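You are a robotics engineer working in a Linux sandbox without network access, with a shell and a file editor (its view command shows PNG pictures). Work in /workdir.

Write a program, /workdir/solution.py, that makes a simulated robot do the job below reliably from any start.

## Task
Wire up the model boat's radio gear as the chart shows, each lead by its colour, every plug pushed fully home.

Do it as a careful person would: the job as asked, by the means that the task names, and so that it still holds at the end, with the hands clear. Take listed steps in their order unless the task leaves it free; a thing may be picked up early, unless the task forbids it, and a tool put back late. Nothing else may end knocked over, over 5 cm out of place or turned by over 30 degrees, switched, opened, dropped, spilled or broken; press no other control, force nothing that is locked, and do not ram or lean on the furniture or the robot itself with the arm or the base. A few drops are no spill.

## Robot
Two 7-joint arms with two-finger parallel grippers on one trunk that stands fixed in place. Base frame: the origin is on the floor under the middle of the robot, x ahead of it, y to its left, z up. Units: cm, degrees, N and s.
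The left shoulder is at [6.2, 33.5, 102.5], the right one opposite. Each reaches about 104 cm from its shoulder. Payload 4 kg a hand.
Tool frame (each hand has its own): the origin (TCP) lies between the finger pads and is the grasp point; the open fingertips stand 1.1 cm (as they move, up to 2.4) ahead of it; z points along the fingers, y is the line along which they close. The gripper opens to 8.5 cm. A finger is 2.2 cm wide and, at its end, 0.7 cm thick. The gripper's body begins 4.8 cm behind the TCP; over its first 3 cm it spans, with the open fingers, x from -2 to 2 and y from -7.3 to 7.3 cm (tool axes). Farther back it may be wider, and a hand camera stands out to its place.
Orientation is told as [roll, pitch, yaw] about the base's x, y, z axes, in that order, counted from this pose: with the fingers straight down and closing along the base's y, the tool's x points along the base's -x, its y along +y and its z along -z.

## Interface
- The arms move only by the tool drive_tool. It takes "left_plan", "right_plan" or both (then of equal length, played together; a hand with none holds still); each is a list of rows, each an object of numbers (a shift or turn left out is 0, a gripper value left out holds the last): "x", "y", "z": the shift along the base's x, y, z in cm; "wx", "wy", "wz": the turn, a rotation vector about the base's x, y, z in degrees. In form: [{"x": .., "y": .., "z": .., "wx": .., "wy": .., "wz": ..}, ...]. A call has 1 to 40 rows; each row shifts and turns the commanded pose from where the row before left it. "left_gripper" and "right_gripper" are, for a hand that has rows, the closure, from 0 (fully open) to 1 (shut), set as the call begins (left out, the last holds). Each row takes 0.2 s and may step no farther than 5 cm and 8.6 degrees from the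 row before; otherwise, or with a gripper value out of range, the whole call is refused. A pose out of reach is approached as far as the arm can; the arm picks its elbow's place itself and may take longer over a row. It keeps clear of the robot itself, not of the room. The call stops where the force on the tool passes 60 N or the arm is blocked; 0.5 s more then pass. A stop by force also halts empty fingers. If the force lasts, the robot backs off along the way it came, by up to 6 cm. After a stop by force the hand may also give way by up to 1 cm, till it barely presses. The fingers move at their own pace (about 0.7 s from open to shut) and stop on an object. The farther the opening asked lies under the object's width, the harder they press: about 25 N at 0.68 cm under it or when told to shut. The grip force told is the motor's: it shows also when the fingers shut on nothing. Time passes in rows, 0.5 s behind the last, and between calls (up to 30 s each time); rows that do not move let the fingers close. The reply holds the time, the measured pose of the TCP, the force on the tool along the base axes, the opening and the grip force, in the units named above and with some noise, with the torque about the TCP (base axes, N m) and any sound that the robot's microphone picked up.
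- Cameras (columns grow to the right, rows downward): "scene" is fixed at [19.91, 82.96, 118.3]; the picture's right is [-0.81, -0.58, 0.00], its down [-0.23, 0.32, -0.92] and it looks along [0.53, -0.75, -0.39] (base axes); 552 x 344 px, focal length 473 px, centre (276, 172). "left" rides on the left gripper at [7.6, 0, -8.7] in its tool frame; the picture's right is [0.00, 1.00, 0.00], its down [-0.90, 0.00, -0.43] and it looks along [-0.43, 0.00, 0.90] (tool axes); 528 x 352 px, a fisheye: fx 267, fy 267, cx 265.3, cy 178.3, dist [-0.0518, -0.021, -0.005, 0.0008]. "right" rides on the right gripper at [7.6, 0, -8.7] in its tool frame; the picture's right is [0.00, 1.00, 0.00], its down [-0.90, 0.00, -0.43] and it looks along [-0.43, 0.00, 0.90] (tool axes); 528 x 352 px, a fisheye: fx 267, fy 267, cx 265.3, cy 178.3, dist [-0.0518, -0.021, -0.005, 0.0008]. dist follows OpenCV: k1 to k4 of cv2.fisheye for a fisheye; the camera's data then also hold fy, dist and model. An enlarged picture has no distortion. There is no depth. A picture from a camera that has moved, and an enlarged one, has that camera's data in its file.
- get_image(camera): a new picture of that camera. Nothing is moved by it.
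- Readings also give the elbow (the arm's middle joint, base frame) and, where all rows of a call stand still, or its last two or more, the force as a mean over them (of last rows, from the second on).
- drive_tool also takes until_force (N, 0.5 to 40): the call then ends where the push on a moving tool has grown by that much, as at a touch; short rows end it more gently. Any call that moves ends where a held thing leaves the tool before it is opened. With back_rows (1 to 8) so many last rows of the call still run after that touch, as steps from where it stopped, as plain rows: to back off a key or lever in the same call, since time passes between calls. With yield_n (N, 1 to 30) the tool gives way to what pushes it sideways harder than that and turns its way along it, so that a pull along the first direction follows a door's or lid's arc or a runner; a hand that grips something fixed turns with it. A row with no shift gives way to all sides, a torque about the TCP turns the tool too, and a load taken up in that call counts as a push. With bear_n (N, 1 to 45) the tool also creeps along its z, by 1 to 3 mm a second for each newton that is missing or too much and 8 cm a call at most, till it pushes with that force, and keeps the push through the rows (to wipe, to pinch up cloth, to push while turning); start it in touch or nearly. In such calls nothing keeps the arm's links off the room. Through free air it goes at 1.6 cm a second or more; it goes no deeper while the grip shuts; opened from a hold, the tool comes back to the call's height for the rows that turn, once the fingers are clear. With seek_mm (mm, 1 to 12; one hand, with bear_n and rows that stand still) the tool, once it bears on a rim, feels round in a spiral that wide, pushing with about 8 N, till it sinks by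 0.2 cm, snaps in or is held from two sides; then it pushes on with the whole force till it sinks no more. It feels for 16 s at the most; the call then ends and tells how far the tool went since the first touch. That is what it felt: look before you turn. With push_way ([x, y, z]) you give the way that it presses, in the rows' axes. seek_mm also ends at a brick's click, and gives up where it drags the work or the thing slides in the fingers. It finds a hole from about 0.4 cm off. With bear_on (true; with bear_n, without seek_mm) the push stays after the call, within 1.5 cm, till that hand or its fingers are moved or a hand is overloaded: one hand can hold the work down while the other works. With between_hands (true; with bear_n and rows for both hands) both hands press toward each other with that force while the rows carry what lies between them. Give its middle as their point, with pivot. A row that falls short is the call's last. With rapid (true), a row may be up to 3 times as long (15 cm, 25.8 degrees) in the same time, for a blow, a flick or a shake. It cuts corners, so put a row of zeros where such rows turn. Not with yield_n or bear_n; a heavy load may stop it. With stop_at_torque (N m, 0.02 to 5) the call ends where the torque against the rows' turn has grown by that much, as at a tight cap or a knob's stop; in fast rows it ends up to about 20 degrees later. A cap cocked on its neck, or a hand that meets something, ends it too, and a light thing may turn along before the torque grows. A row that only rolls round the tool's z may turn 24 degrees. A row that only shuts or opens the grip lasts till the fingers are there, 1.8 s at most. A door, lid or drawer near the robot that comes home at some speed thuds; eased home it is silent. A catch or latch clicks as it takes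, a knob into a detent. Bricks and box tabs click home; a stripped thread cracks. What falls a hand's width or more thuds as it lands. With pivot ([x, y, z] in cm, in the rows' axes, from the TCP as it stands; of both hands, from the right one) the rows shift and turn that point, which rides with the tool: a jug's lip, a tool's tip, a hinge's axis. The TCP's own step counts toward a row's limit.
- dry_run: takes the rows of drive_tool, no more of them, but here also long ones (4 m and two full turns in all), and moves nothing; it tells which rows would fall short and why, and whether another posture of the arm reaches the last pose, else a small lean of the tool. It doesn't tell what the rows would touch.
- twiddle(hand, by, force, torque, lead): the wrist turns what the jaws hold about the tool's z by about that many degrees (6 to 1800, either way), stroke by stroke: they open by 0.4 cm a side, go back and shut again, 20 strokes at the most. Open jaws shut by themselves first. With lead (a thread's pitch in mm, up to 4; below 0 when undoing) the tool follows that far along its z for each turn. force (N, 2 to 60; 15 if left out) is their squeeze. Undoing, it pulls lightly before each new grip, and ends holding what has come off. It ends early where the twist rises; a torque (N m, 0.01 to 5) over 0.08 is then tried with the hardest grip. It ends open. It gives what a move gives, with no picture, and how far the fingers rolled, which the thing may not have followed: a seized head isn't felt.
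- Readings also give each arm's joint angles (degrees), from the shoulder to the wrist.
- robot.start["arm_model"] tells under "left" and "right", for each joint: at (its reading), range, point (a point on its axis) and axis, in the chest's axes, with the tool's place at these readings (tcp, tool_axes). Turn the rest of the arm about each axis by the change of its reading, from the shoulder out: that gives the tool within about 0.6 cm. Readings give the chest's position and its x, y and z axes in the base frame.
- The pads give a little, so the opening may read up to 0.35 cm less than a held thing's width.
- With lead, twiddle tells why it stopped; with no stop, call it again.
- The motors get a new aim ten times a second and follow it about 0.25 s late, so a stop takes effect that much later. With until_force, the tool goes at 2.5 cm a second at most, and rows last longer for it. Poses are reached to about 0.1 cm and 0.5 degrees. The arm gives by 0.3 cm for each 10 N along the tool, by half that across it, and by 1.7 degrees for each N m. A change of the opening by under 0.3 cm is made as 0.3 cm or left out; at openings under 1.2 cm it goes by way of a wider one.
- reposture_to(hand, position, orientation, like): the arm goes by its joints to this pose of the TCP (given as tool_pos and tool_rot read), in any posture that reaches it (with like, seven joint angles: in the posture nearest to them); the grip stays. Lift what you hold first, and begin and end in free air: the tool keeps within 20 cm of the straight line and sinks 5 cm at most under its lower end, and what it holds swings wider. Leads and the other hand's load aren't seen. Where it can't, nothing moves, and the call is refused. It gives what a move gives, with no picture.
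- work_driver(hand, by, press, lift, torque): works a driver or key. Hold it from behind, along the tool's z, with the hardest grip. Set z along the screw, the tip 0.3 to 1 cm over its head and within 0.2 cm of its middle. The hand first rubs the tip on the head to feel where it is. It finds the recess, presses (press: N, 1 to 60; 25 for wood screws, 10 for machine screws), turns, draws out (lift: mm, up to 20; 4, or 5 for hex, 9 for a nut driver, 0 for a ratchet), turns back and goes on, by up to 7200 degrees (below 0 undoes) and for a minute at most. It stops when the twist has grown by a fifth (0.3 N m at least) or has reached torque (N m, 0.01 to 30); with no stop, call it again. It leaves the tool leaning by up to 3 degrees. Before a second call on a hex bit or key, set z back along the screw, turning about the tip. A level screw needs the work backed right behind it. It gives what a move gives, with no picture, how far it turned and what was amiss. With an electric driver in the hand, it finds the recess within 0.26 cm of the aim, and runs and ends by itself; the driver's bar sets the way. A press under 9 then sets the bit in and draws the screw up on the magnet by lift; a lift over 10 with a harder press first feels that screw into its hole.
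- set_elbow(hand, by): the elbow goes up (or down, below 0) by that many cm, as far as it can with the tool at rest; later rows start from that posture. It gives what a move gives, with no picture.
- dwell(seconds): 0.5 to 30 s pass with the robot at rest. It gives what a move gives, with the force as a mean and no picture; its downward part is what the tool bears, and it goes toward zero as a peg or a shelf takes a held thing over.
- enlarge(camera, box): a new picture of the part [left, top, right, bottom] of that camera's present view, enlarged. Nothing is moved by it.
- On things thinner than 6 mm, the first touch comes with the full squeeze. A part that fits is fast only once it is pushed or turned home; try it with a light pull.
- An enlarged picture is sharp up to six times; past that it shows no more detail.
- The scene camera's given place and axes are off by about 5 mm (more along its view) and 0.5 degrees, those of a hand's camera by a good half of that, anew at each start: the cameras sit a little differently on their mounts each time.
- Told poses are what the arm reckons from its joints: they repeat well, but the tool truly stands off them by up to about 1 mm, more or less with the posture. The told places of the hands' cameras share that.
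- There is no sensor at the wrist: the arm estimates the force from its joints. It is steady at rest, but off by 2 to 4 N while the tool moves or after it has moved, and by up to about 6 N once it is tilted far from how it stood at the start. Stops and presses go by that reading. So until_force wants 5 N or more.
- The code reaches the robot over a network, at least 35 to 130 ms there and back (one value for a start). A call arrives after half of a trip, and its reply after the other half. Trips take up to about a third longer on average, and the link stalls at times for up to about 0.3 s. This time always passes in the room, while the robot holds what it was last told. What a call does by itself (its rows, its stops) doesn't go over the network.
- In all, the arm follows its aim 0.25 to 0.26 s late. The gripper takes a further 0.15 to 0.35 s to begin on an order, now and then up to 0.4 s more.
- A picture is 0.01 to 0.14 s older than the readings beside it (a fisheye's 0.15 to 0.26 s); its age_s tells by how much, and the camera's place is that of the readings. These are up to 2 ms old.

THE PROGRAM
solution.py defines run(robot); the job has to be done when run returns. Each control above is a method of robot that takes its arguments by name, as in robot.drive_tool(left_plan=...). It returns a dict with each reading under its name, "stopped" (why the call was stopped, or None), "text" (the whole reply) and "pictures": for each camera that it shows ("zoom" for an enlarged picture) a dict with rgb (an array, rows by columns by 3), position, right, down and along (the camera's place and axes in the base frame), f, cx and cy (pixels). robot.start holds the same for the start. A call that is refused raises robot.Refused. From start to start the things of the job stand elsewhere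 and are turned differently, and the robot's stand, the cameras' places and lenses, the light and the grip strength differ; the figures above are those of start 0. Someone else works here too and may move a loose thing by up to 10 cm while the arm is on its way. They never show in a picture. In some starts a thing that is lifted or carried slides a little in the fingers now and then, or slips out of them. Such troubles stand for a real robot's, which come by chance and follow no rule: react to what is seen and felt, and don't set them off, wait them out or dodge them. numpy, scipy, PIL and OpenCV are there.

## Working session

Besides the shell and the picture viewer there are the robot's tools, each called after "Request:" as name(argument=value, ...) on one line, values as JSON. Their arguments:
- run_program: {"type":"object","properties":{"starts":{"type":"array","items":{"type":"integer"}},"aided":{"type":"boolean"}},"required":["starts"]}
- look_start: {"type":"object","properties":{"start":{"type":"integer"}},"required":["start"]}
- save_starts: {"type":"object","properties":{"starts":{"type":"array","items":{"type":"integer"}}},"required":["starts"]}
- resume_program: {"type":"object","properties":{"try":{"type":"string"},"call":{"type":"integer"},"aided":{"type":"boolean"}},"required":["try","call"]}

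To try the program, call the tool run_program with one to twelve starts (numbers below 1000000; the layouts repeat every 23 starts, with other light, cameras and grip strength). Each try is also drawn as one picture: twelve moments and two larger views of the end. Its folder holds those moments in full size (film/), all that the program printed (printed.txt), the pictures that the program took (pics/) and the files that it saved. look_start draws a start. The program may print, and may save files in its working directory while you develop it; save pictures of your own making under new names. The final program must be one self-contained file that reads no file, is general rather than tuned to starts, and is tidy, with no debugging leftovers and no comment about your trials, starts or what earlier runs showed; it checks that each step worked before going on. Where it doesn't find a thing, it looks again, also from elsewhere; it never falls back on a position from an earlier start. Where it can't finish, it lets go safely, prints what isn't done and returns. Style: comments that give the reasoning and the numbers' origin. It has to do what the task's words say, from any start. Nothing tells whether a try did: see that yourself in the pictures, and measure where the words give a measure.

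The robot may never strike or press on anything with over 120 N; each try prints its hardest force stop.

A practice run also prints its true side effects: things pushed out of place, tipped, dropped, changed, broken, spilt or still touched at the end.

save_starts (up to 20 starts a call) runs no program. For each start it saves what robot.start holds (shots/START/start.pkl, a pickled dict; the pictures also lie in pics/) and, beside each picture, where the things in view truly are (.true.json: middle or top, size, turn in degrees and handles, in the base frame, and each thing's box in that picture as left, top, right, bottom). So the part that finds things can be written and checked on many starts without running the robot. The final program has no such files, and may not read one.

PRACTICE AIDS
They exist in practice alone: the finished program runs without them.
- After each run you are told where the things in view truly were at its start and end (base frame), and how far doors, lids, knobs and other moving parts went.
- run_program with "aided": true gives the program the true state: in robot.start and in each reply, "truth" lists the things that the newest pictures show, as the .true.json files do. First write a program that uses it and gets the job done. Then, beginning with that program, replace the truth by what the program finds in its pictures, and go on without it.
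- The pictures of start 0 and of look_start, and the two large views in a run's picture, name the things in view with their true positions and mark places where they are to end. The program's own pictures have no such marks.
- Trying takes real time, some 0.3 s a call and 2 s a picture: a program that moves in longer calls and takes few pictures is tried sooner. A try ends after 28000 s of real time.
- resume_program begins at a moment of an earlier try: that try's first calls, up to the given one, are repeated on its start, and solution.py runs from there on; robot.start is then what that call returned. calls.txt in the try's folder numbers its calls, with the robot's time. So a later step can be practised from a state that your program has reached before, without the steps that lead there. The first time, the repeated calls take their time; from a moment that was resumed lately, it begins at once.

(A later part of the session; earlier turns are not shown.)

```bash
cd /workdir && cat src/t_exp.py; cat lg.sh pv.py off.py; ls runs | tail -20; cat runs/013_start0/log.txt | cut -c1-260 | head -120
```

```text
def run(robot):
    job = Job(robot)
    job.get_bearings()
    arms, board, planner = job.arms, job.board, job.planner
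    for colour, socket, hand in (("orange", "FUSE OUT", "left"), ("green", "RECEIVER RUDDER", "right"), ("red", "FUSE IN", "left"), ("yellow", "RECEIVER SPEED", "right")):
      try:
        top = board.socket(socket)
        plugs = job.search(colour)
        job.bring_out(hand)
        spot = board.to_base([17, SOCKETS[socket][0], 0])
        job.views = [job.picture_from(spot, 22.0, (0, 0), 34.0)]
        cords = job.cords(spot, 22.0, [board.table + 0.3], colour)
        plug = min(plugs, key=lambda p: p.at[0])
        hold = planner.best_hold(hand, plug, (0, -4, -8, -12, -16, -20, -24, -28, -32))
        note("EXP", colour, plug.pose, hold.tilt, truth_of(colour))
        hold = job.pick_up(plug, hold)
        planner.loose.remove(plug)
        tip, wyaw = planner.wall(hand, colour, hold, socket)
        land = planner.landing([top, tip], cords)
        note("wall", board.to_board(tip), wyaw, "landing", land)
        way = bearing(land - tip)
        start = arms.pose(hand)
        high = np.r_[(land - HANG_OFFSET * heading(way))[:2], board.table + HANG_HEIGHT]
        job.carry(colour, hold, raised(start, 12.0), hold.pose(high, way, 20 + hold.tilt))
        arms.call("dwell", seconds=1.0)
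        arms.call("get_image", camera="scene"); note("hang", arms.pose(hand), truth_of(colour))
        job.views = [arms.picture(hand)]
        job.carry(colour, hold, hold.pose(high - 7 * UP + heading(way), way, 20 + hold.tilt))
        arms.call("get_image", camera="scene"); note("touch", truth_of(colour))
        turning = board.to_base([8.0, board.to_board(tip)[1], CARRY_HEIGHT + 3])
        outward = arms.outward(hand, turning)
        job.carry(colour, hold, hold.pose(turning, outward, 12 + hold.tilt))
        arms.call("set_elbow", hand=hand, by=30)
        job.carry(colour, hold, hold.pose(turning, outward, 60 + hold.tilt))
        arms.call("get_image", camera="scene"); note("turned", truth_of(colour))
        for k in range(3):
            off = tip + 0.6 * heading(board.yaw)
            near = hold.on_tip(colour, off, wyaw, SWIVEL_LEAN)
            job.carry(colour, hold, raised(near, 6.0))
            arms.go(hand, near, step=1.0, until_force=BUMP)
            hold = job.check_hold(colour, hold)
            for f, t in enumerate(np.linspace(hold.tilt, TILTS[0], 4)):
                arms.move({hand: [hold.swivelled(t).on_tip(colour, tip + 0.1 * f * UP, wyaw, SWIVEL_LEAN)]}, step=0.15, until_force=28)
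            arms.go(hand, (arms.tcp(hand) + 0.8 * heading(board.yaw) + 0.5 * UP, wyaw, SWIVEL_LEAN))
            hold = job.check_hold(colour, hold.swivelled(TILTS[0]))
            if hold.is_good():
                break
        arms.call("get_image", camera="scene"); note("swivelled", truth_of(colour))
        yaw = planner.socket_yaw(hand, socket, hold)
        job.carry(colour, hold, raised(arms.pose(hand), 7.0), hold.pose(board.to_base([5.0, SOCKETS[socket][0], CARRY_HEIGHT - 0.3]), yaw, 90.0))
        hold = job.check_hold(colour, hold)
        job.plug_in(colour, hold, socket, yaw)
        arms.call("get_image", camera="scene"); note("done", truth_of(colour))
        job.picture_from(spot, 18.0, (-4, 0), 34.0); note("done", truth_of(colour))
      except Setback as e:
        note("SETBACK", e)
        job.recover()
    job.park(HANDS)
#!/bin/bash
# lg.sh run : short log
grep -v '^  <' runs/$1/log.txt | grep -v "^\[[0-9]*\]    \(red\|orange\|blue\|yellow\|green\|white\) " | grep -v "  option" | cut -c1-${2:-160}
import sys,re,glob,cv2,numpy as np,json
def files(run):
    moves={int(m) for m in re.findall(r'^  <(\d+)>',open(f'runs/{run}/log.txt').read(),re.M)}
    txt=open(f'runs/{run}/log.txt').read()
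    moves|={int(m)-1 for m in re.findall(r'^\[(\d+)\] hang',txt,re.M)} if run.startswith('013') else set()
    fs=[f for f in sorted(glob.glob(f'runs/{run}/pics/*.png'),key=lambda f:int(f.split('/')[-1].split('_')[0])) if '/000_' not in f]
    ns=[n for n in range(1,3000) if n not in moves][:len(fs)]
    return dict(zip(ns,fs))
def pic(run,n):
    f=files(run)[n]; d=json.load(open(f[:-4]+'.json')); d['rgb']=cv2.imread(f)[:,:,::-1].copy(); return d
def montage(ims,cols,out='v/a.png'):
    rows=[np.hstack(ims[i:i+cols]) for i in range(0,len(ims),cols)]
    W=max(r.shape[1] for r in rows)
    cv2.imwrite(out,np.vstack([np.pad(r,((0,0),(0,W-r.shape[1]),(0,0))) for r in rows]))
def tile(im,H,label):
    s=H/im.shape[0]; im=cv2.resize(im,None,fx=s,fy=s,interpolation=cv2.INTER_CUBIC if s>1 else cv2.INTER_AREA)
    cv2.putText(im,label,(3,14),0,0.5,(0,255,255),1); return im
if __name__=='__main__':
    cols,H=int(sys.argv[1]),int(sys.argv[2]); ims=[]
    for a in sys.argv[3:]:
        if '_' in a: run=a; F=files(run); continue
        n=max(k for k in F if k<=int(a))
        ims.append(tile(cv2.imread(F[n]),H,f'{run[4:]}:{n}'))
    montage(ims,cols)
import sys,glob,pickle,time,json,numpy as np,pv
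exec(''.join(open(f).read() for f in sorted(glob.glob('src/[a-e]_*.py'))))
np.set_printoptions(precision=2,suppress=True,linewidth=200)
def note(*a): print(*a)
def keep(*a): pass
def cal(run): return pickle.load(open(glob.glob(f'runs/{run}/k*_cal.pkl')[0],'rb'))
def view(run,n,hand):
    c=cal(run); v=View(pv.pic(run,n),c['mounts'][hand]); v.gain=c['gains'][hand]; return v
def kept(run,name): return [(int(f.split('/')[-1][1:].split('_')[0]),pickle.load(open(f,'rb'))) for f in sorted(glob.glob(f'runs/{run}/k*_{name}.pkl'))]
def draw(v,plug,im=None,col=(0,255,0)):
    im=v.rgb[:,:,::-1].copy() if im is None else im
    u=plug.pin; s=unit(np.cross(u,plug.at-v.at)); m=np.cross(u,s); L=PIN_LENGTH[plug.colour in POWER_LEADS]
    a=np.linspace(0,2*np.pi,24)[:,None]
    for t,r in ((1.3,.63),(-1.3,.6),(-2.3,.25),(1.3+L-.03,0.1)):
        for p in v.project(plug.at+t*u+r*(np.cos(a)*s+np.sin(a)*m)): cv2.circle(im,(int(p[0]),int(p[1])),1,col,-1)
    return im
008_start3
008_start4
008_start5
008_start6
008_start7
008_start8
008_start9
009_start0
010_start1
010_start13
010_start19
010_start21
011_start0
011_start2
011_start3
012_start0
012_start2
012_start3
013_start0
013_start3
  <1> 2.8 drive l n=11 [51.95, 26.01, 104.09] [-0.1, 0.0, 0.0] F [0.4, 1.5, 0.4] g 8.5 0.0 J [33, 24, 39, 81, -15, 80, -174] el 140  
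  <1> 2.8 drive r n=11 [51.95, -26.05, 104.03] [0.0, 0.0, 0.0] F [-0.4, 0.2, 0.8] g 8.5 0.1 J [6, 22, -2, 80, 1, 78, 170] el 141  
  <5> 6.3 drive l n=9 [62.56, 33.51, 91.97] [0.2, 0.1, -29.9] F [1.4, -0.3, 1.1] g 8.5 0.1 J [14, 42, 29, 71, -20, 70, -135] el 133  
  <5> 6.3 drive r n=9 [63.35, -14.55, 92.11] [0.0, 0.2, -30.1] F [-0.2, -1.2, -0.1] g 8.5 0.2 J [19, 45, 4, 60, -3, 74, 134] el 131  
  <8> 9.5 drive l n=11 [60.63, 30.23, 92.15] [0.0, 0.1, -90.2] F [0.3, -1.2, 0.0] g 8.5 0.0 J [10, 38, 14, 76, -9, 67, -85] el 135  
  <8> 9.5 drive r n=11 [61.28, -13.69, 92.1] [-0.2, -0.2, -89.9] F [0.0, -0.9, 0.8] g 8.5 0.2 J [28, 43, 18, 65, -13, 72, 79] el 132  
  <11> 12.7 drive l n=11 [58.52, 29.43, 92.02] [-0.2, -0.2, -149.9] F [0.6, -2.1, -0.9] g 8.5 0.1 J [3, 35, 0, 80, 0, 64, -33] el 136  
  <11> 12.7 drive r n=11 [59.2, -10.55, 92.14] [0.2, -0.1, -150.1] F [1.4, -0.6, -0.8] g 8.5 0.0 J [39, 44, 33, 68, -23, 73, 23] el 132  
  <14> 17.1 drive l n=17 [60.52, 30.81, 92.37] [0.2, -8.0, 109.9] F [-1.3, -0.2, -2.2] g 8.5 0.1 J [-4, 42, -20, 70, 21, 74, 51] el 133  
  <14> 17.1 drive r n=17 [61.11, -9.15, 92.22] [0.0, -8.1, 110.0] F [1.0, 0.8, 0.8] g 8.5 0.1 J [40, 51, 50, 63, -45, 84, -65] el 128  
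  <17> 19.9 drive l n=9 [56.92, 36.83, 87.54] [-0.2, 38.1, 110.2] F [1.3, -0.8, -0.3] g 8.5 0.1 J [-54, 51, -48, 94, -3, 45, 91] el 129  
  <17> 19.9 drive r n=9 [57.44, 4.84, 87.58] [0.0, 38.3, 110.0] F [0.3, -0.4, -1.0] g 8.5 0.0 J [60, 77, 63, 22, -24, 103, -104] el 111  
  <20> 23.8 drive l n=13 [51.31, 26.59, 88.94] [0.1, 30.0, 179.9] F [0.9, -0.5, 1.1] g 8.5 0.1 J [30, 19, 23, 129, -40, 3, 29] el 142  
  <20> 23.8 drive r n=13 [51.81, -5.47, 88.98] [0.3, 29.9, -180.0] F [1.8, 1.1, -1.4] g 8.5 0.1 J [72, 33, 43, 110, -12, 19, -27] el 137  
  <23> 26.8 drive l n=8 [52.68, 23.98, 88.11] [0.3, 35.0, -140.0] F [-1.5, -1.4, 0.4] g 8.5 0.0 J [77, 51, 75, 117, -42, 29, -25] el 128  
  <23> 26.8 drive r n=8 [53.32, -15.97, 88.17] [-0.1, 34.8, -139.8] F [0.4, -0.1, 0.4] g 8.5 0.1 J [-17, 30, -35, 122, 13, 1, 17] el 138  
[25] calib [60.87 10.83 74.16 -0.12  0.03  0.06  0.11  0.09 -0.02 -0.06  0.02 -0.11 -0.1   0.05  0.02  0.08] 45 45 0.032
[25] views {'left': 7, 'right': 5}
  <26> 31.9 drive l n=10 [66.6, 40.79, 98.0] [-0.1, 25.9, 180.0] F [1.4, -1.3, -0.2] g 8.5 0.0 J [16, 31, 41, 89, -39, 45, 39] el 138  
  <26> 31.9 drive r n=10 [66.48, -19.24, 98.01] [-0.2, 26.3, 179.6] F [1.1, 0.6, -0.7] g 8.5 0.0 J [21, 28, 7, 86, 4, 39, -18] el 139  
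  <29> 36.0 drive r n=16 [49.94, -52.03, 104.13] [0.1, 9.9, 180.0] F [0.0, 0.3, 0.4] g 8.5 0.1 J [-20, 17, 7, 87, -7, 66, 30] el 142  
  <30> 37.9 drive l n=6 [60.77, 30.58, 97.01] [0.1, 20.0, 178.6] F [-0.2, 0.7, 0.5] g 8.5 0.1 J [34, 27, 46, 96, -31, 46, 25] el 139  
  <32> 40.0 drive l n=7 [73.06, 39.26, 96.95] [0.0, 20.0, 178.0] F [-1.0, 0.6, -1.5] g 8.5 0.1 J [13, 43, 41, 68, -38, 60, 31] el 132  
  <34> 42.6 drive l n=9 [72.52, 21.16, 96.95] [-0.1, 20.0, 178.4] F [1.6, -2.0, 0.4] g 8.5 0.1 J [33, 44, 44, 67, -34, 59, 11] el 132  
[35]    red 0.84[75.4 37.1  0.8  8.1  5.4] 0.83[76.3 31.6  0.9  9.2 -5. ]
[35]    orange 0.78[73.  41.7  0.8  2.2  4.2] 0.78[72.7 47.2  0.9  1.3  4. ]
[35]    blue 0.85[76.2 26.8  0.8 17.   6.3] 0.79[ 77.5  21.5   1.  371.8  -9.2]
[35]    white 0.92[75.6 14.3  0.9 18.1 -0.5] 0.70[77.2  9.2  1.  43.7 30.4] 0.49[ 65.1  30.2   9.4 344.8 -73.8] 0.41[ 84.2  40.2   0.5 207.9  37.7] 0.40[ 61.8  30.1   2.8 179.5 -11.1] 0.39[59.7 30.2  2.7 -0.7  1.1] 0.37[ 66.6  34.5   9.2 311.4  44.8] 0.32[ 55.
  <36> 51.1 drive l n=11 [58.72, 43.07, 92.96] [-0.1, 20.1, -174.4] F [-1.5, -0.4, 0.4] g 8.5 0.0 J [17, 29, 43, 102, -38, 40, 39] el 139  
  <38> 53.5 drive l n=8 [69.86, 53.14, 92.91] [-0.1, 19.8, -174.5] F [-0.9, 0.2, -1.2] g 8.5 0.2 J [0, 45, 40, 72, -41, 56, 40] el 131  
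  <40> 55.9 drive l n=8 [71.64, 35.23, 92.99] [0.1, 19.8, -174.4] F [-1.0, -1.6, 1.7] g 8.5 0.0 J [21, 44, 44, 76, -38, 52, 22] el 132  
[41]    red 0.90[75.4 37.1  0.6 10.   2.5]
[41]    orange 0.91[72.7 47.3  0.7  3.2  1.7] 0.91[73.  41.7  0.6  3.3  2. ]
[41]    white 0.37[ 68.3  41.9   1.8 331.7  73.3] 0.33[ 69.   44.6   5.  271.    1.9] 0.33[ 69.6  47.1   0.3 309.7  71.6]
  <42> 60.2 drive l n=4 [73.73, 33.34, 97.45] [0.1, 20.0, 179.7] F [-0.6, 0.9, 0.0] g 8.5 0.0 J [19, 43, 42, 66, -36, 60, 22] el 132  
[43] EXP orange [72.68 47.26 74.81  3.18  0.  ] 0 [([72.5, 47.4, 74.6], -87.0, 90), ([72.8, 41.8, 74.6], -87.0, 90)]
  <44> 63.5 drive l n=12 [73.03, 47.24, 80.06] [-0.1, 0.2, -176.9] F [0.5, -1.0, 0.3] g 2.48 0.0 J [0, 68, 40, 42, -37, 78, 23] el 117  
[45]   close 1.0 [-0.07 -0.02  0.   -0.17  0.  ]
  <46> 65.0 drive l n=4 [72.93, 47.26, 78.64] [-0.1, 0.2, -176.9] F [-0.7, -2.2, 0.0] g 2.48 0.0 J [0, 68, 39, 43, -37, 76, 23] el 117  
  <47> 68.1 drive l n=12 [72.95, 47.26, 76.41] [0.1, -0.1, -176.9] F [1.2, -1.5, 1.6] g 2.48 0.0 J [0, 70, 39, 43, -38, 74, 24] el 116  
[47]   touch -0.19
  <48> 69.8 drive l n=1 [72.97, 47.25, 76.45] [0.1, 0.0, -176.9] F [1.8, -1.5, 2.3] g 1.29 24.9 J [0, 70, 39, 43, -38, 74, 24] el 116  
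  <49> 71.2 drive l n=4 [72.96, 47.28, 79.31] [0.1, 0.0, -176.9] F [-0.6, -1.4, -2.7] g 1.29 25.1 J [0, 68, 39, 42, -37, 77, 23] el 117  
[50]   hold 0.87 [-0.36 -0.    1.79] 0.0 seen [-0.02  0.13 -0.07] -4.2 free 0.63 => [-0.38  0.13  1.72] -4.2 TRUE [-0.46 -0.04  1.81] -0.0
[50] wall [ 3.6 22.8  3. ] 0 landing [77.93 43.79 74.16]
  <51> 75.7 drive l n=18 [72.04, 39.56, 108.97] [0.2, 19.7, -142.9] F [-0.3, -0.9, -2.4] g 1.29 24.3 J [19, 44, 55, 47, -29, 82, -18] el 132  
[53] hang (array([ 72.04,  39.56, 108.95]), np.float64(37.03258070560332), np.float64(19.700208975587273)) [([72.2, 39.7, 107.1], -52.0, 70), ([78.2, 43.6, 78.9], 125.0, 4)]
  <55> 79.5 drive l n=6 [72.94, 40.06, 101.88] [-0.3, 20.2, -143.0] F [-0.6, -1.2, 0.5] g 1.29 24.6 J [22, 47, 55, 57, -31, 71, -15] el 130  
[56] touch [([73.1, 40.2, 100.1], -52.0, 70), ([78.1, 44.7, 75.8], 128.0, 41)]
  <57> 82.1 drive l n=9 [68.89, 33.78, 92.28] [0.2, 12.0, -179.7] F [-0.1, -1.6, -0.2] g 1.29 25.2 J [19, 44, 40, 72, -33, 61, 22] el 132  
  <58> 83.5 set_e l n=0 [68.96, 33.76, 92.25] [0.1, 12.1, -179.7] F [-0.8, -1.2, -1.1] g 1.29 25.0 J [12, 41, 24, 72, -20, 57, 14] el 133  
  <59> 86.4 drive l n=9 [67.55, 33.74, 91.58] [-0.2, 60.1, 179.9] F [1.2, -2.2, 1.9] g 1.29 24.8 J [-17, 38, -22, 124, -10, -42, 19] el 135  
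[60] turned [([68.9, 33.7, 90.3], -87.0, 30), ([84.7, 49.3, 75.1], 157.0, 66)]
  <61> 88.4 drive l n=6 [65.77, 33.75, 86.22] [0.1, 47.0, -179.9] F [1.2, -1.8, 1.2] g 1.29 25.1 J [-13, 38, -17, 120, -17, -25, 23] el 135  
  <62> 91.8 drive l n=9 [65.82, 33.72, 80.15] [0.1, 47.0, -179.8] F [-0.2, -0.8, 2.9] g 1.29 24.8 J [-14, 47, -17, 120, -13, -35, 21] el 130  
[63]   hold 0.87 [-0.38  0.13  1.72] -4.2 seen [ 0.11 -0.01 -0.03] 1.1 free 0.51 => [-0.27  0.12  1.69] -3.1 TRUE [-0.47  0.02  1.77] -0.0
  <64> 94.1 drive l n=7 [65.59, 33.77, 80.3] [0.1, 47.9, -179.8] F [7.9, -2.8, 0.7] g 1.29 25.1 J [-14, 47, -18, 121, -12, -37, 21] el 130  
  <65> 96.1 drive l n=7 [65.38, 33.79, 80.48] [-0.2, 47.5, 179.7] F [14.5, -2.6, -0.5] g 1.29 25.4 J [-14, 47, -17, 122, -12, -36, 21] el 131  
  <66> 98.2 drive l n=7 [65.03, 33.76, 80.71] [-0.3, 47.8, 179.8] F [17.9, -2.6, -0.3] g 1.29 25.0 J [-14, 46, -17, 122, -12, -37, 21] el 131  
  <67> 100.1 drive l n=6 [64.27, 33.77, 80.98] [0.1, 46.4, -179.8] F [14.5, 0.0, 3.5] g 1.29 24.7 J [-14, 45, -17, 123, -13, -35, 21] el 132  
  <68> 101.3 drive l n=3 [64.35, 33.64, 80.92] [0.4, 45.5, 179.9] F [4.4, -0.8, -1.5] g 1.29 24.5 J [-14, 45, -17, 122, -13, -32, 21] el 132  
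[69]   hold 0.65 [-0.27  0.12  1.76] 12 seen [ 0.44  0.01 -0.22] 24.5 free -0.24 => [0.17 0.13 1.54] 36.5 TRUE [-0.28 -0.07  2.03] 36.5
  <70> 103.1 drive l n=5 [63.97, 33.66, 86.36] [-0.6, 46.5, 179.5] F [1.6, 0.7, -1.5] g 1.29 24.9 J [-13, 36, -16, 123, -16, -26, 21] el 136  
  <71> 106.6 drive l n=8 [64.24, 33.73, 80.67] [0.5, 47.4, -179.6] F [-1.8, -0.2, 6.8] g 1.29 25.2 J [-15, 46, -18, 124, -12, -37, 20] el 131  
[72]   hold 0.78 [0.17 0.13 1.54] 36.5 seen [ 0.53 -0.02 -0.44] 10.0 free -0.88 => [0.7 0.1 1.1] 46.4 TRUE [-0.3   0.03  1.99] 36.6
  <73> 110.0 drive l n=13 [64.1, 33.7, 80.63] [-0.6, 49.0, 179.9] F [8.5, -1.0, 15.0] g 1.29 25.3 J [-14, 47, -18, 125, -12, -41, 20] el 130  
  <74> 112.9 drive l n=11 [63.85, 33.76, 80.62] [-0.1, 48.2, 179.8] F [13.7, -0.8, 24.2] g 1.29 25.0 J [-15, 47, -18, 125, -11, -40, 20] el 131  
  <75> 115.1 drive l n=8 [63.64, 33.72, 80.27] [0.0, 47.1, 179.9] F [10.6, -0.5, 32.9] g 1.29 24.4 J [-14, 47, -18, 124, -11, -38, 20] el 131  
  <76> 117.0 drive l n=6 [63.64, 33.73, 80.26] [0.0, 47.2, 179.8] F [4.7, -1.0, 41.4] g 1.29 24.8 J [-14, 47, -18, 124, -11, -38, 20] el 131  
  <77> 118.2 drive l n=3 [63.7, 33.69, 80.3] [0.0, 45.8, -179.7] F [-6.4, 0.1, 36.3] g 1.29 24.8 J [-13, 46, -17, 123, -13, -35, 20] el 131  
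[78]   hold 0.59 [1.   0.1  1.63] 12 seen [-1.1   0.14  0.25] 0.6 free 0.21 => [-0.1   0.24  1.88] 12.6 TRUE [ 0.19 -0.    1.91] 41.2
[79] swivelled [([65.2, 33.7, 79.1], -80.0, 3), ([85.3, 47.0, 74.7], 117.0, 90)]
  <80> 121.6 drive l n=12 [63.76, 34.19, 85.14] [1.8, 74.9, 161.6] F [3.1, -0.8, -0.4] g 1.29 24.9 J [-41, 63, -26, 128, 38, -64, 24] el 121  
[80] SETBACK the left hand did not get there (out of reach)
  <81> 122.8 drive l n=1 [63.76, 34.18, 85.14] [1.9, 74.9, 161.6] F [3.1, -0.9, -0.3] g 2.48 0.1 J [-41, 63, -26, 128, 38, -64, 24] el 121  
  <82> 127.0 drive l n=15 [69.71, 34.25, 96.13] [0.0, 11.9, -179.6] F [0.6, 0.5, 1.2] g 2.48 0.1 J [3, 39, 9, 65, -7, 63, 5] el 134  
  <83> 130.2 drive l n=13 [50.0, 52.03, 104.19] [0.0, 9.8, 180.0] F [0.4, -1.4, -0.5] g 2.48 0.1 J [-18, 17, 11, 87, -8, 67, 31] el 142  
  <84> 134.2 drive r n=17 [60.98, -10.04, 96.93] [0.0, 20.1, -167.2] F [0.2, -1.0, -1.0] g 8.5 0.1 J [24, 29, 0, 85, 6, 45, -15] el 139  
  <86> 136.4 drive r n=7 [70.74, 1.33, 96.96] [0.0, 20.1, -167.2] F [-1.0, -0.3, -0.8] g 8.5 0.0 J [30, 49, 0, 47, 6, 63, -19] el 129  
  <88> 138.8 drive r n=8 [74.68, -16.18, 97.02] [0.0, 20.1, -167.2] F [0.0, -0.2, -0.7] g 8.5 0.0 J [12, 44, -2, 57, 3, 57, -2] el 132  
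[89]    orange 0.32[ 66.2 -18.3   5.3 127.   69.4]
[89]    yellow 0.71[79.9 -2.   0.1 27.7 -4.3] 0.71[82.4 -6.9  0.1 27.2 -2.9]
[89]    green 0.69[ 75.  -21.5   0.1 368.7 -14.8] 0.66[ 73.5 -16.2   0.1  15.1   1.5]
[89]    white 0.87[77.3  9.   0.4 18.7 -3.6] 0.66[ 64.   -1.2   3.9 319.   64.2] 0.63[ 75.7  14.3   0.3 382.6  -5.6] 0.47[ 64.2  -3.7   4.4 473.7 -66.2] 0.40[ 64.9 -17.2   3.2 302.1 -76.4] 0.37[ 67.7 -14.1   3.6 123.2  83.1] 0.34[ 66.    5.8   5.9 447.7 -76.5]
  <90> 145.6 drive r n=8 [60.23, -20.61, 92.95] [-0.2, 19.8, -173.1] F [1.0, 0.0, -0.3] g 8.5 0.1 J [13, 27, 0, 97, 4, 36, -10] el 139  
  <92> 147.8 drive r n=7 [70.94, -10.21, 93.05] [0.3, 19.8, -172.5] F [0.0, 0.1, 0.5] g 8.5 0.1 J [22, 43, 1, 66, 5, 51, -16] el 132  
  <94> 150.2 drive r n=8 [73.24, -28.04, 92.96] [-0.3, 20.0, -172.7] F [0.0, -0.7, 0.1] g 8.5 0.0 J [1, 41, -3, 71, 1, 47, 3] el 134  
[95]    green 0.87[ 75.  -21.5   0.1 375.   -0.3] 0.86[ 73.5 -16.1   0.2 374.6  -0.9]
[95]    white 0.59[ 68.8 -12.1   2.8 236.  -74.1] 0.50[ 67.4 -23.4   3.5  70.4  70.2] 0.32[ 69.5 -18.3   5.8 185.9 -79. ] 0.31[ 69.1 -22.1   4.1 538.1 -84.3]
  <96> 155.5 drive r n=11 [73.81, -2.09, 97.37] [0.2, 19.9, -165.6] F [0.3, -0.3, -0.4] g 8.5 0.0 J [25, 51, 0, 42, 5, 66, -13] el 128  
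[97] EXP green [ 73.55 -16.12  74.73 374.6   -0.94] 0 [([73.2, -16.1, 74.6], -75.0, 90), ([74.7, -21.4, 74.6], -75.0, 90)]
  <98> 158.8 drive r n=12 [74.0, -16.02, 80.05] [0.0, -0.8, -165.5] F [-0.3, -0.7, -0.5] g 2.55 0.1 J [13, 70, -2, 30, 2, 80, 0] el 116  
[99]   close 0.98 [ 0.09 -0.03  0.    0.14  0.  ]
  <100> 160.4 drive r n=4 [74.0, -16.01, 78.67] [0.0, -0.7, -165.0] F [0.8, -1.4, 0.8] g 2.55 0.1 J [13, 70, -2, 31, 2, 78, 0] el 116  
  <101> 163.5 drive r n=12 [74.05, -16.14, 76.42] [-0.1, -1.0, -165.3] F [2.1, -0.1, 3.0] g 2.55 0.1 J [13, 72, -2, 31, 2, 76, 0] el 114  
[101]   touch -0.19
  <102> 164.9 drive r n=1 [74.06, -16.15, 76.47] [-0.1, -0.9, -165.3] F [0.7, -0.7, 3.4] g 1.29 24.4 J [13, 72, -2, 31, 2, 76, 0] el 115  
  <103> 166.3 drive r n=4 [73.99, -16.1, 79.29] [-0.1, -1.0, -165.3] F [0.5, -0.3, 0.4] g 1.29 24.6 J [13, 71, -2, 30, 2, 79, 0] el 116  
[104]   hold 0.83 [-0.38 -0.    1.9 ] -0.0 seen [-0.08  0.16  0.06] 0.0 free 0.67 => [-0.47  0.16  1.96] -0.0 TRUE [-0.78 -0.01  1.8 ] 2.0
[104] wall [  3.6 -10.4   2.7] 20 landing [74.85  2.8  74.16]
  <105> 171.5 drive r n=21 [67.81, 1.27, 109.18] [0.1, 19.9, -167.2] F [0.2, -0.6, -0.3] g 1.29 24.6 J [31, 45, 0, 33, 5, 82, -18] el 132  
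[107] hang (array([ 67.81,   1.27, 109.18]), np.float64(12.865962014421086), np.float64(19.900052624262607)) [([67.7, 1.3, 107.2], -75.0, 70), ([72.9, 2.3, 78.9], 98.0, 4)]
  <109> 175.2 drive r n=6 [68.72, 1.55, 102.14] [0.1, 19.9, -167.2] F [0.5, 1.3, 0.4] g 1.29 24.2 J [31, 45, 0, 45, 6, 70, -19] el 131  
[110] touch [([68.6, 1.5, 100.2], -75.0, 70), ([74.3, 3.3, 75.9], 98.0, 42)]
  <111> 177.4 drive r n=7 [68.78, 0.63, 92.43] [0.0, 12.3, -151.6] F [0.1, -0.2, 0.7] g 1.29 24.3 J [26, 53, -5, 46, 4, 68, -1] el 127  
  <112> 178.5 set_e r n=0 [68.78, 0.64, 92.46] [0.0, 12.3, -151.7] F [0.2, -0.2, 0.8] g 1.29 24.9 J [26, 53, -5, 46, 4, 68, -1] el 127  
  <113> 181.3 drive r n=9 [67.49, -0.21, 91.83] [-0.1, 59.7, -151.4] F [0.5, 0.1, -1.6] g 1.29 24.3 J [30, 40, 3, 109, 5, -29, -5] el 134  
[114] turned [([68.5, 0.4, 90.2], -57.0, 30), ([74.7, 3.6, 75.0], 96.0, 70)]
  <115> 183.2 drive r n=6 [65.65, 0.87, 86.48] [0.0, 47.1, -160.1] F [1.1, 0.7, -0.5] g 1.29 25.1 J [44, 43, 15, 103, -12, -11, -4] el 133  
  <116> 186.8 drive r n=8 [65.73, 0.82, 81.18] [-0.2, 47.4, -160.3] F [-2.8, -0.3, 8.7] g 1.29 24.4 J [42, 49, 12, 103, -11, -18, -5] el 129  
[117]   hold 0.83 [-0.47  0.16  1.96] -0.0 seen [-0.03  0.   -0.01] -0.3 free 0.7 => [-0.5   0.16  1.94] -0.3 TRUE [-0.76 -0.    1.81] -1.4
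  <118> 189.5 drive r n=9 [65.73, 0.84, 81.13] [0.0, 47.8, -159.9] F [3.3, 0.5, 13.3] g 1.29 25.1 J [42, 49, 12, 104, -11, -19, -5] el 129  
  <119> 191.7 drive r n=8 [65.36, 0.84, 81.14] [0.0, 48.1, -160.2] F [7.8, 0.0, 15.8] g 1.29 24.9 J [43, 49, 13, 104, -12, -20, -5] el 129  
  <120> 193.8 drive r n=7 [64.79, 0.81, 81.1] [0.1, 46.6, -159.9] F [8.6, 1.1, 16.0] g 1.29 24.5 J [43, 48, 13, 104, -12, -18, -5] el 129  
  <121> 195.2 drive r n=4 [64.41, 0.73, 81.1] [-0.1, 47.1, -159.8] F [7.1, 1.5, 16.0] g 1.29 24.6 J [43, 48, 12, 105, -11, -19, -5] el 130  
  <122> 196.4 drive r n=3 [64.6, 0.79, 80.9] [0.0, 45.7, -160.1] F [1.0, 2.0, 10.0] g 1.29 25.2 J [43, 48, 12, 104, -11, -16, -5] el 130  
[123]   hold 0.83 [-0.49  0.16  2.05] 12 seen [ 0.01  0.02 -0.1 ] -18.1 free 0.73 => [-0.48  0.18  1.95] -6.1 TRUE [-0.71  0.04  1.71] -6.7
  <124> 198.3 drive r n=5 [65.51, 0.5, 85.37] [0.5, 46.3, -159.6] F [-0.5, 0.7, -1.3] g 1.29 24.8 J [43, 44, 14, 103, -11, -11, -4] el 132  
[124] SETBACK the right hand did not get there (out of reach)
  <125> 199.5 drive r n=1 [65.51, 0.49, 85.36] [0.5, 46.3, -159.6] F [-0.5, 0.7, -1.2] g 2.55 0.0 J [43, 44, 14, 103, -11, -11, -4] el 132  
```

```bash
cd /workdir && cat runs/013_start0/printed.txt | cut -c1-300 | tail -12; for r in 012_start0 012_start2 012_start3; do echo $r; grep -E "CONNECT|first|seek|pushed|seat|SETBACK|FETCH|  hole" runs/$r/log.txt | cut -c1-110 | awk '{$1="";printf "%s |", $0} /pushed|SETBACK/ {print ""}' | sed 's/   */ /g' | cut -c1-330 | head -24; done
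```

```text
Traceback (most recent call last):
  File "solution.py", line 1353, in run
    note("EXP", colour, plug.pose, hold.tilt, truth_of(colour))
                                   ^^^^^^^^^
AttributeError: 'NoneType' object has no attribute 'tilt'
012_start0
 CONNECT orange FUSE OUT left | hole [-0.07 0. 0. ] | first -0.02 [] | 124.9 drive l n=3 [59.08, 34.2, 80.25] [2.4, 82.1, 158.3] F [1.0, 3.8, 8.5] g 1.29 24.0 J [-61, 87, -38 | seek 0.56 [ 0.03 -0.02 -0.54] 91.4 [] | pushed ['snap'] [-0.02 -0.03 -0.08] 92.8 |
 seat orange [-0. -0.02 -0.01] [0.8] [0.66] | FETCH orange [ 70.95 45.15 74.8 267.38 0. ] | SETBACK the left hand did not get there (out of reach) |
 FETCH orange [ 71.29 46.65 75.13 243.45 5.3 ] | CONNECT orange CONTROLLER POWER left | hole [-0.08 0.07 0. ] | first -0.04 [] | 274.4 drive l n=3 [58.71, 26.88, 80.34] [-1.9, 81.8, -174.5] F [-3.7, -1.1, 1.7] g 1.29 24.8 J [22, 77 | seek 0.54 [-0.15 0.01 -0.49] 91.8 [] | pushed ['snap'] [-0.09 0.03 0.03] 92.8 |
 seat orange [-0.07 0.06 -0.01] [0.98] [1.] | SETBACK the left hand did not get there (out of reach) |
 CONNECT red FUSE IN left | hole [-0.09 -0.01 0. ] | first -0.04 [] | 371.8 drive l n=3 [58.85, 38.31, 80.23] [1.2, 82.7, 166.5] F [0.0, -0.9, 3.4] g 1.29 24.7 J [-42, 78, | seek 0.45 [-0.15 0.04 -0.41] 92.2 [] | pushed ['snap'] [-0.14 0.04 0.1 ] 93.0 |
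 seat red [ 0. -0.01 -0.01] [0.74] [0.45] | CONNECT red BATTERY OUT left | hole [-0.15 -0.07 0. ] | first 0.02 [] | 465.2 drive l n=3 [58.93, 45.21, 80.72] [-0.3, 81.6, 178.8] F [9.9, -2.7, 5.1] g 1.29 25.0 J [-41, 77, | seek 0.57 [ 0. -0.1 -0.59] 92.0 [] | pushed ['snap'] [-0.08 -0.08 -0.05] 93.4 |
 seat red [-0.14 -0.07 -0.01] [0.78] [0.58] | CONNECT green SERVO IN right | hole [0.14 0.04 0. ] | first 0.56 [] | pushed ['snap'] [0.12 0.07 0.01] 90.8 |
 seat green [ 0.04 -0.04 -0. ] [0.78] [0.64] | CONNECT green RECEIVER RUDDER right | hole [0.12 0.13 0. ] | first 0.0 [] | 653.4 drive r n=3 [58.93, -1.5, 80.23] [-1.6, 73.8, -163.2] F [0.7, 3.9, 5.5] g 1.29 22.7 J [39, 65, - | seek 0.84 [ 0.04 0.07 -0.84] 90.2 [] | pushed ['snap'] [ 0.19 0.13 -0.28] 91.9 |
 seat green [0.05 0.06 0.01] [0.88] [0.95] | CONNECT yellow RECEIVER SPEED right | SETBACK the fingers did not close on the barrel |
 CONNECT yellow RECEIVER SPEED right | hole [0.14 0.13 0. ] | first 0.11 [] | 795.4 drive r n=3 [58.83, 3.02, 80.22] [-1.4, 82.7, -165.8] F [-0.1, 1.1, -0.9] g 1.29 24.6 J [44, 72, | seek 0.73 [ 0.13 0.1 -0.84] 91.5 [] | pushed ['snap'] [ 0.26 0.12 -0.01] 92.2 |
 seat yellow [0.06 0.06 0.01] [0.78] [0.55] | FETCH yellow [ 60.95 10.64 79.1 351.02 0. ] | CONNECT yellow CONTROLLER SIGNAL right | SETBACK something is in the fingers' way |
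 CONNECT yellow CONTROLLER SIGNAL right | SETBACK something is in the fingers' way |
 CONNECT blue CONTROLLER MOTOR left | hole [-0.08 0.08 0. ] | first 0.13 [] | 1045.4 drive l n=3 [59.15, 22.91, 80.78] [5.4, 82.0, -175.0] F [-1.9, -4.8, 8.4] g 1.33 22.4 J [28, 77 | seek 0.45 [ 0.24 0.13 -0.58] 90.6 [] | pushed [] [ 0.77 0.04 -0.09] 94.5 |
 seat blue [ 0.61 0.14 -0.03] [0.89] [0.93] | seat blue [-0.02 -0.12 0. ] [0.37] [-0.02] | SETBACK the plug in CONTROLLER MOTOR is not home |
 CONNECT blue CONTROLLER MOTOR left | hole [-0.09 0.05 0. ] | first 0.03 [] | 1147.6 drive l n=3 [58.86, 22.65, 80.17] [0.3, 80.7, -176.3] F [1.2, -2.4, 2.5] g 1.29 24.0 J [31, 76, | seek 0.5 [-0.05 0.01 -0.53] 90.4 [] | pushed ['snap'] [-0.03 0.03 0.01] 91.2 |
 seat blue [-0. 0.07 -0.03] [0.91] [0.91] | FETCH blue [ 63.16 25.08 78.6 387.12 0. ] | SETBACK no loose blue plug is to be seen |
 FETCH blue [ 69.74 28.48 75.25 107.4 11.79] | SETBACK the fingers did not close on the cord |
 CONNECT white RECEIVER LIGHT left | hole [0.03 0.19 0. ] | first -0.07 [] | 1571.5 drive l n=3 [58.7, -4.6, 80.27] [2.9, 82.8, 166.9] F [1.9, -1.0, 2.4] g 1.29 25.4 J [45, 72, -7 | seek 0.67 [-0.1 0.21 -0.6 ] 91.9 [] | pushed ['snap'] [0.05 0.15 0.08] 93.7 |
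 seat white [-0. 0.15 -0. ] [0.98] [1.] | CONNECT white MAST LIGHT IN right | SETBACK there is no room to change the grip |
 CONNECT white MAST LIGHT IN right | SETBACK the white plug is not where it was |
 CONNECT white MAST LIGHT IN right | SETBACK the white plug is not where it was |
 CONNECT white MAST LIGHT IN right | SETBACK the white plug is not where it was |
012_start2
 CONNECT orange FUSE OUT left | hole [-0.06 -0.14 0. ] | first 0.04 [] | 118.3 drive l n=3 [59.19, 13.68, 80.06] [-3.4, 83.3, 166.0] F [6.5, 0.1, 6.2] g 1.28 28.6 J [53, 82, 26 | seek 0.61 [ 0.46 -0.25 -0.65] 92.1 [] | pushed [] [ 0.49 -0.23 -0.55] 94.3 |
 seat orange [ 0.51 -0.14 -0.01] [0.86] [0.78] | seat orange [ 0.52 -0.11 -0.02] [0.8] [0.71] | seat orange [ 0.13 -0. -0.02] [0.73] [0.67] | FETCH orange [ 70.76 24.48 74.75 272.46 0. ] | SETBACK the left hand did not get there (out of reach) |
 CONNECT orange CONTROLLER POWER left | hole [-0.09 0.01 0. ] | first -0.0 [] | 248.8 drive l n=3 [59.09, 7.73, 80.25] [1.9, 81.9, 165.7] F [0.6, 0.5, -0.1] g 1.28 28.9 J [46, 75, 12 | seek 0.45 [-0.1 -0.05 -0.45] 91.0 [] | pushed ['snap'] [-0.06 -0.09 0.05] 91.8 |
 seat orange [ 0.05 -0.05 -0.02] [0.94] [0.98] | CONNECT red FUSE IN left | hole [-0.08 -0.13 0. ] | first 0.32 [] | pushed ['snap'] [ 0.26 -0.19 -0.48] 92.6 |
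 seat red [ 0.02 -0.13 -0. ] [0.67] [0.35] | SETBACK the left hand did not get there (out of reach) |
 CONNECT red BATTERY OUT left | hole [-0.12 -0.22 0. ] | first 0.43 [] | pushed ['snap'] [ 0.05 -0.2 -0.14] 91.6 |
 seat red [-0.08 -0.19 -0.01] [0.78] [0.6] | CONNECT green SERVO IN right | hole [ 0.16 -0.14 0. ] | first -0.09 [] | 490.9 drive r n=3 [58.78, -32.05, 80.86] [-2.3, 80.5, 161.9] F [0.8, -0.3, 0.0] g 1.28 27.0 J [1, 79, | seek 0.76 [-0.01 -0.1 -0.67] 91.4 [] | pushed [] [ 0.49 -0.23 -0.46] 92.7 |
 seat green [ 0.57 -0.11 0.02] [0.82] [0.67] | seat green [ 0.16 -0.06 0. ] [0.78] [0.66] | FETCH green [ 70.23 -37.49 74.82 236.52 7.78] | SETBACK the green plug cannot be reached |
 FETCH green [ 70.25 -37.48 74.8 236.35 6.84] | SETBACK the green plug cannot be reached |
 FETCH green [ 70.25 -37.47 74.82 236.44 7.76] | SETBACK the green plug cannot be reached |
 FETCH green [ 70.25 -37.5 74.81 236.35 7.06] | SETBACK the green plug cannot be reached |
 CONNECT yellow RECEIVER SPEED right | hole [0.17 0.03 0. ] | first -0.35 [] | 669.5 drive r n=3 [58.92, -16.79, 80.5] [0.5, 79.8, -167.7] F [0.1, 0.6, 0.7] g 1.28 28.9 J [9, 77, -1 | seek 0.87 [ 0.06 -0. -0.53] 91.7 [] | pushed [] [ 0.52 0.09 -0.33] 95.3 |
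 seat yellow [ 0.62 -0. 0.01] [0.82] [0.69] | SETBACK the right hand did not get there (out of reach) |
 CONNECT yellow CONTROLLER SIGNAL right | hole [ 0.18 -0.05 0. ] | first -0.01 [] | 731.0 drive r n=3 [58.9, -2.31, 80.56] [-0.6, 82.5, -161.0] F [1.1, -0.7, 1.8] g 1.28 28.7 J [65, 78, | seek 0.82 [ 0.1 -0.1 -0.81] 91.9 [] | pushed ['snap'] [ 0.19 -0.07 0.02] 92.7 |
 seat yellow [ 0.1 -0.12 0. ] [0.99] [1.] | CONNECT blue CONTROLLER MOTOR left | SETBACK the left hand did not get there (out of reach) |
012_start3
 CONNECT orange FUSE OUT left | hole [-0. -0.19 0. ] | first 0.29 [] | 111.3 drive l n=3 [58.61, 23.27, 80.14] [3.3, 83.5, -173.4] F [1.1, 1.9, 0.8] g 1.29 31.5 J [33, 79, 6, | seek 0.22 [-0.05 -0.11 -0.5 ] 90.7 [] | hole [ 0.02 -0.18 0. ] | first 0.17 [] | 125.5 drive l n=3 [58.57, 23.19, 80.1] [-4.6, 84.5, 179.7] F [0.1, 1.2, 
 seat orange [ 0.04 -0.15 -0. ] [0.83] [0.78] | CONNECT orange CONTROLLER POWER left | hole [-0.03 -0.09 0. ] | first 0.27 [] | 213.6 drive l n=3 [58.61, 17.38, 80.2] [-7.0, 84.3, 166.5] F [2.9, 3.9, 9.3] g 1.29 31.6 J [33, 79, 4, | seek 0.27 [ 0.03 -0.08 -0.54] 92.0 [] | hole [-0.01 -0.09 0. ] | first -0.0 [] | 264.4 drive l n=
 seat orange [ 0.51 -0.06 -0.01] [0.99] [1.] | seat orange [ 0.04 -0.03 -0.03] [0.88] [0.92] | CONNECT red FUSE IN left | hole [-0.02 -0.19 0. ] | first 0.25 [] | 369.4 drive l n=3 [58.67, 27.34, 80.32] [-0.3, 82.3, -168.8] F [1.8, 2.0, -0.9] g 1.29 31.7 J [37, 77, | seek 0.2 [-0.05 -0.16 -0.46] 90.4 [] | hole [ 0.04 -0.17 0. ] 
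 seat red [ 0.67 0.02 -0.02] [0.64] [0.47] | seat red [ 0.65 -0.15 -0.02] [0.59] [0.26] | seat red [ 0.96 -0.12 -0.03] [0.64] [0.42] | SETBACK the plug in FUSE IN is not home |
 CONNECT red FUSE IN left | SETBACK the left hand did not get there (out of reach) |
 FETCH red [ 64.23 28.93 79.28 346.68 -30.34] | SETBACK the fingers did not close on the cord |
 SETBACK no loose red plug is to be seen |
 SETBACK no loose red plug is to be seen |
 CONNECT green SERVO IN right | hole [0.16 0.01 0. ] | first 0.53 [] | pushed [] [ 0.2 -0.02 0.26] 90.3 |
 seat green [0.58 0.04 0.01] [0.8] [0.72] | seat green [0.24 0.04 0.01] [0.77] [0.69] | FETCH green [ 71.48 -29.82 74.67 100.26 1.59] | SETBACK the green plug cannot be reached |
 CONNECT green RECEIVER RUDDER right | hole [0.19 0.16 0. ] | first 0.06 [] | 955.3 drive r n=3 [58.84, -11.25, 80.38] [-0.8, 78.7, -168.7] F [1.7, 3.8, 4.6] g 1.29 31.4 J [30, 72, | seek 0.77 [ 0.12 0.11 -0.84] 91.4 [] | pushed ['snap'] [0.17 0.13 0.06] 92.2 |
 seat green [ 0.16 0.07 -0.01] [0.91] [0.97] | CONNECT yellow RECEIVER SPEED right | hole [0.19 0.19 0. ] | first -0.14 [] | 1016.2 drive r n=3 [58.83, -7.0, 80.45] [-2.5, 80.9, -166.3] F [2.5, 2.7, 5.7] g 1.29 32.2 J [32, 73, | seek 0.84 [ 0.07 0.12 -0.69] 91.3 [] | pushed ['snap'] [0.14 0.14 0.19] 92.4 |
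 seat yellow [0.16 0.11 0. ] [0.8] [0.66] | CONNECT yellow CONTROLLER SIGNAL right | hole [0.17 0.08 0. ] | first 0.57 [] | pushed ['snap'] [ 0.28 0.14 -0.06] 90.9 |
 seat yellow [ 0.13 -0.02 -0.01] [0.96] [0.98] | CONNECT blue CONTROLLER MOTOR left | SETBACK the left hand did not get there (out of reach) |
 FETCH blue [70.69 5.03 74.73 78.62 0. ] | CONNECT blue CONTROLLER MOTOR left | hole [-0. -0.09 0. ] | first 0.01 [] | 1211.2 drive l n=3 [58.76, 13.18, 80.48] [0.7, 83.9, 169.6] F [1.3, -0.4, -2.4] g 1.29 31.8 J [21, 78, | seek 0.38 [-0.11 -0.02 -0.39] 92.0 [] | pushed ['snap'] [ 0.08 -0.08 0.02] 94.1 |
 seat blue [ 0.02 -0.05 -0.02] [0.87] [0.85] | FETCH blue [ 55.69 12.66 75.91 314.95 43.81] | SETBACK the fingers did not close on the cord |
 FETCH blue [ 55.65 12.6 75.93 317.8 44.21] | SETBACK the left hand did not get there (stopped in row 37 (left hand): the arm was blocked; the command |
 CONNECT white RECEIVER LIGHT right | SETBACK the right hand did not get there (out of reach) |
 FETCH white [ 69.79 -5.88 74.67 268.04 1.45] | FETCH white [ 71.23 -0.87 74.64 241.85 -0.03] | CONNECT white RECEIVER LIGHT right | hole [0.21 0.14 0. ] | first 0.52 [] | pushed ['snap'] [ 0.18 0.2 -0.02] 90.4 |
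 seat white [0.2 0.13 0. ] [0.97] [0.99] | FETCH white [ 59.56 -23.36 78.83 449.01 0. ] |
```

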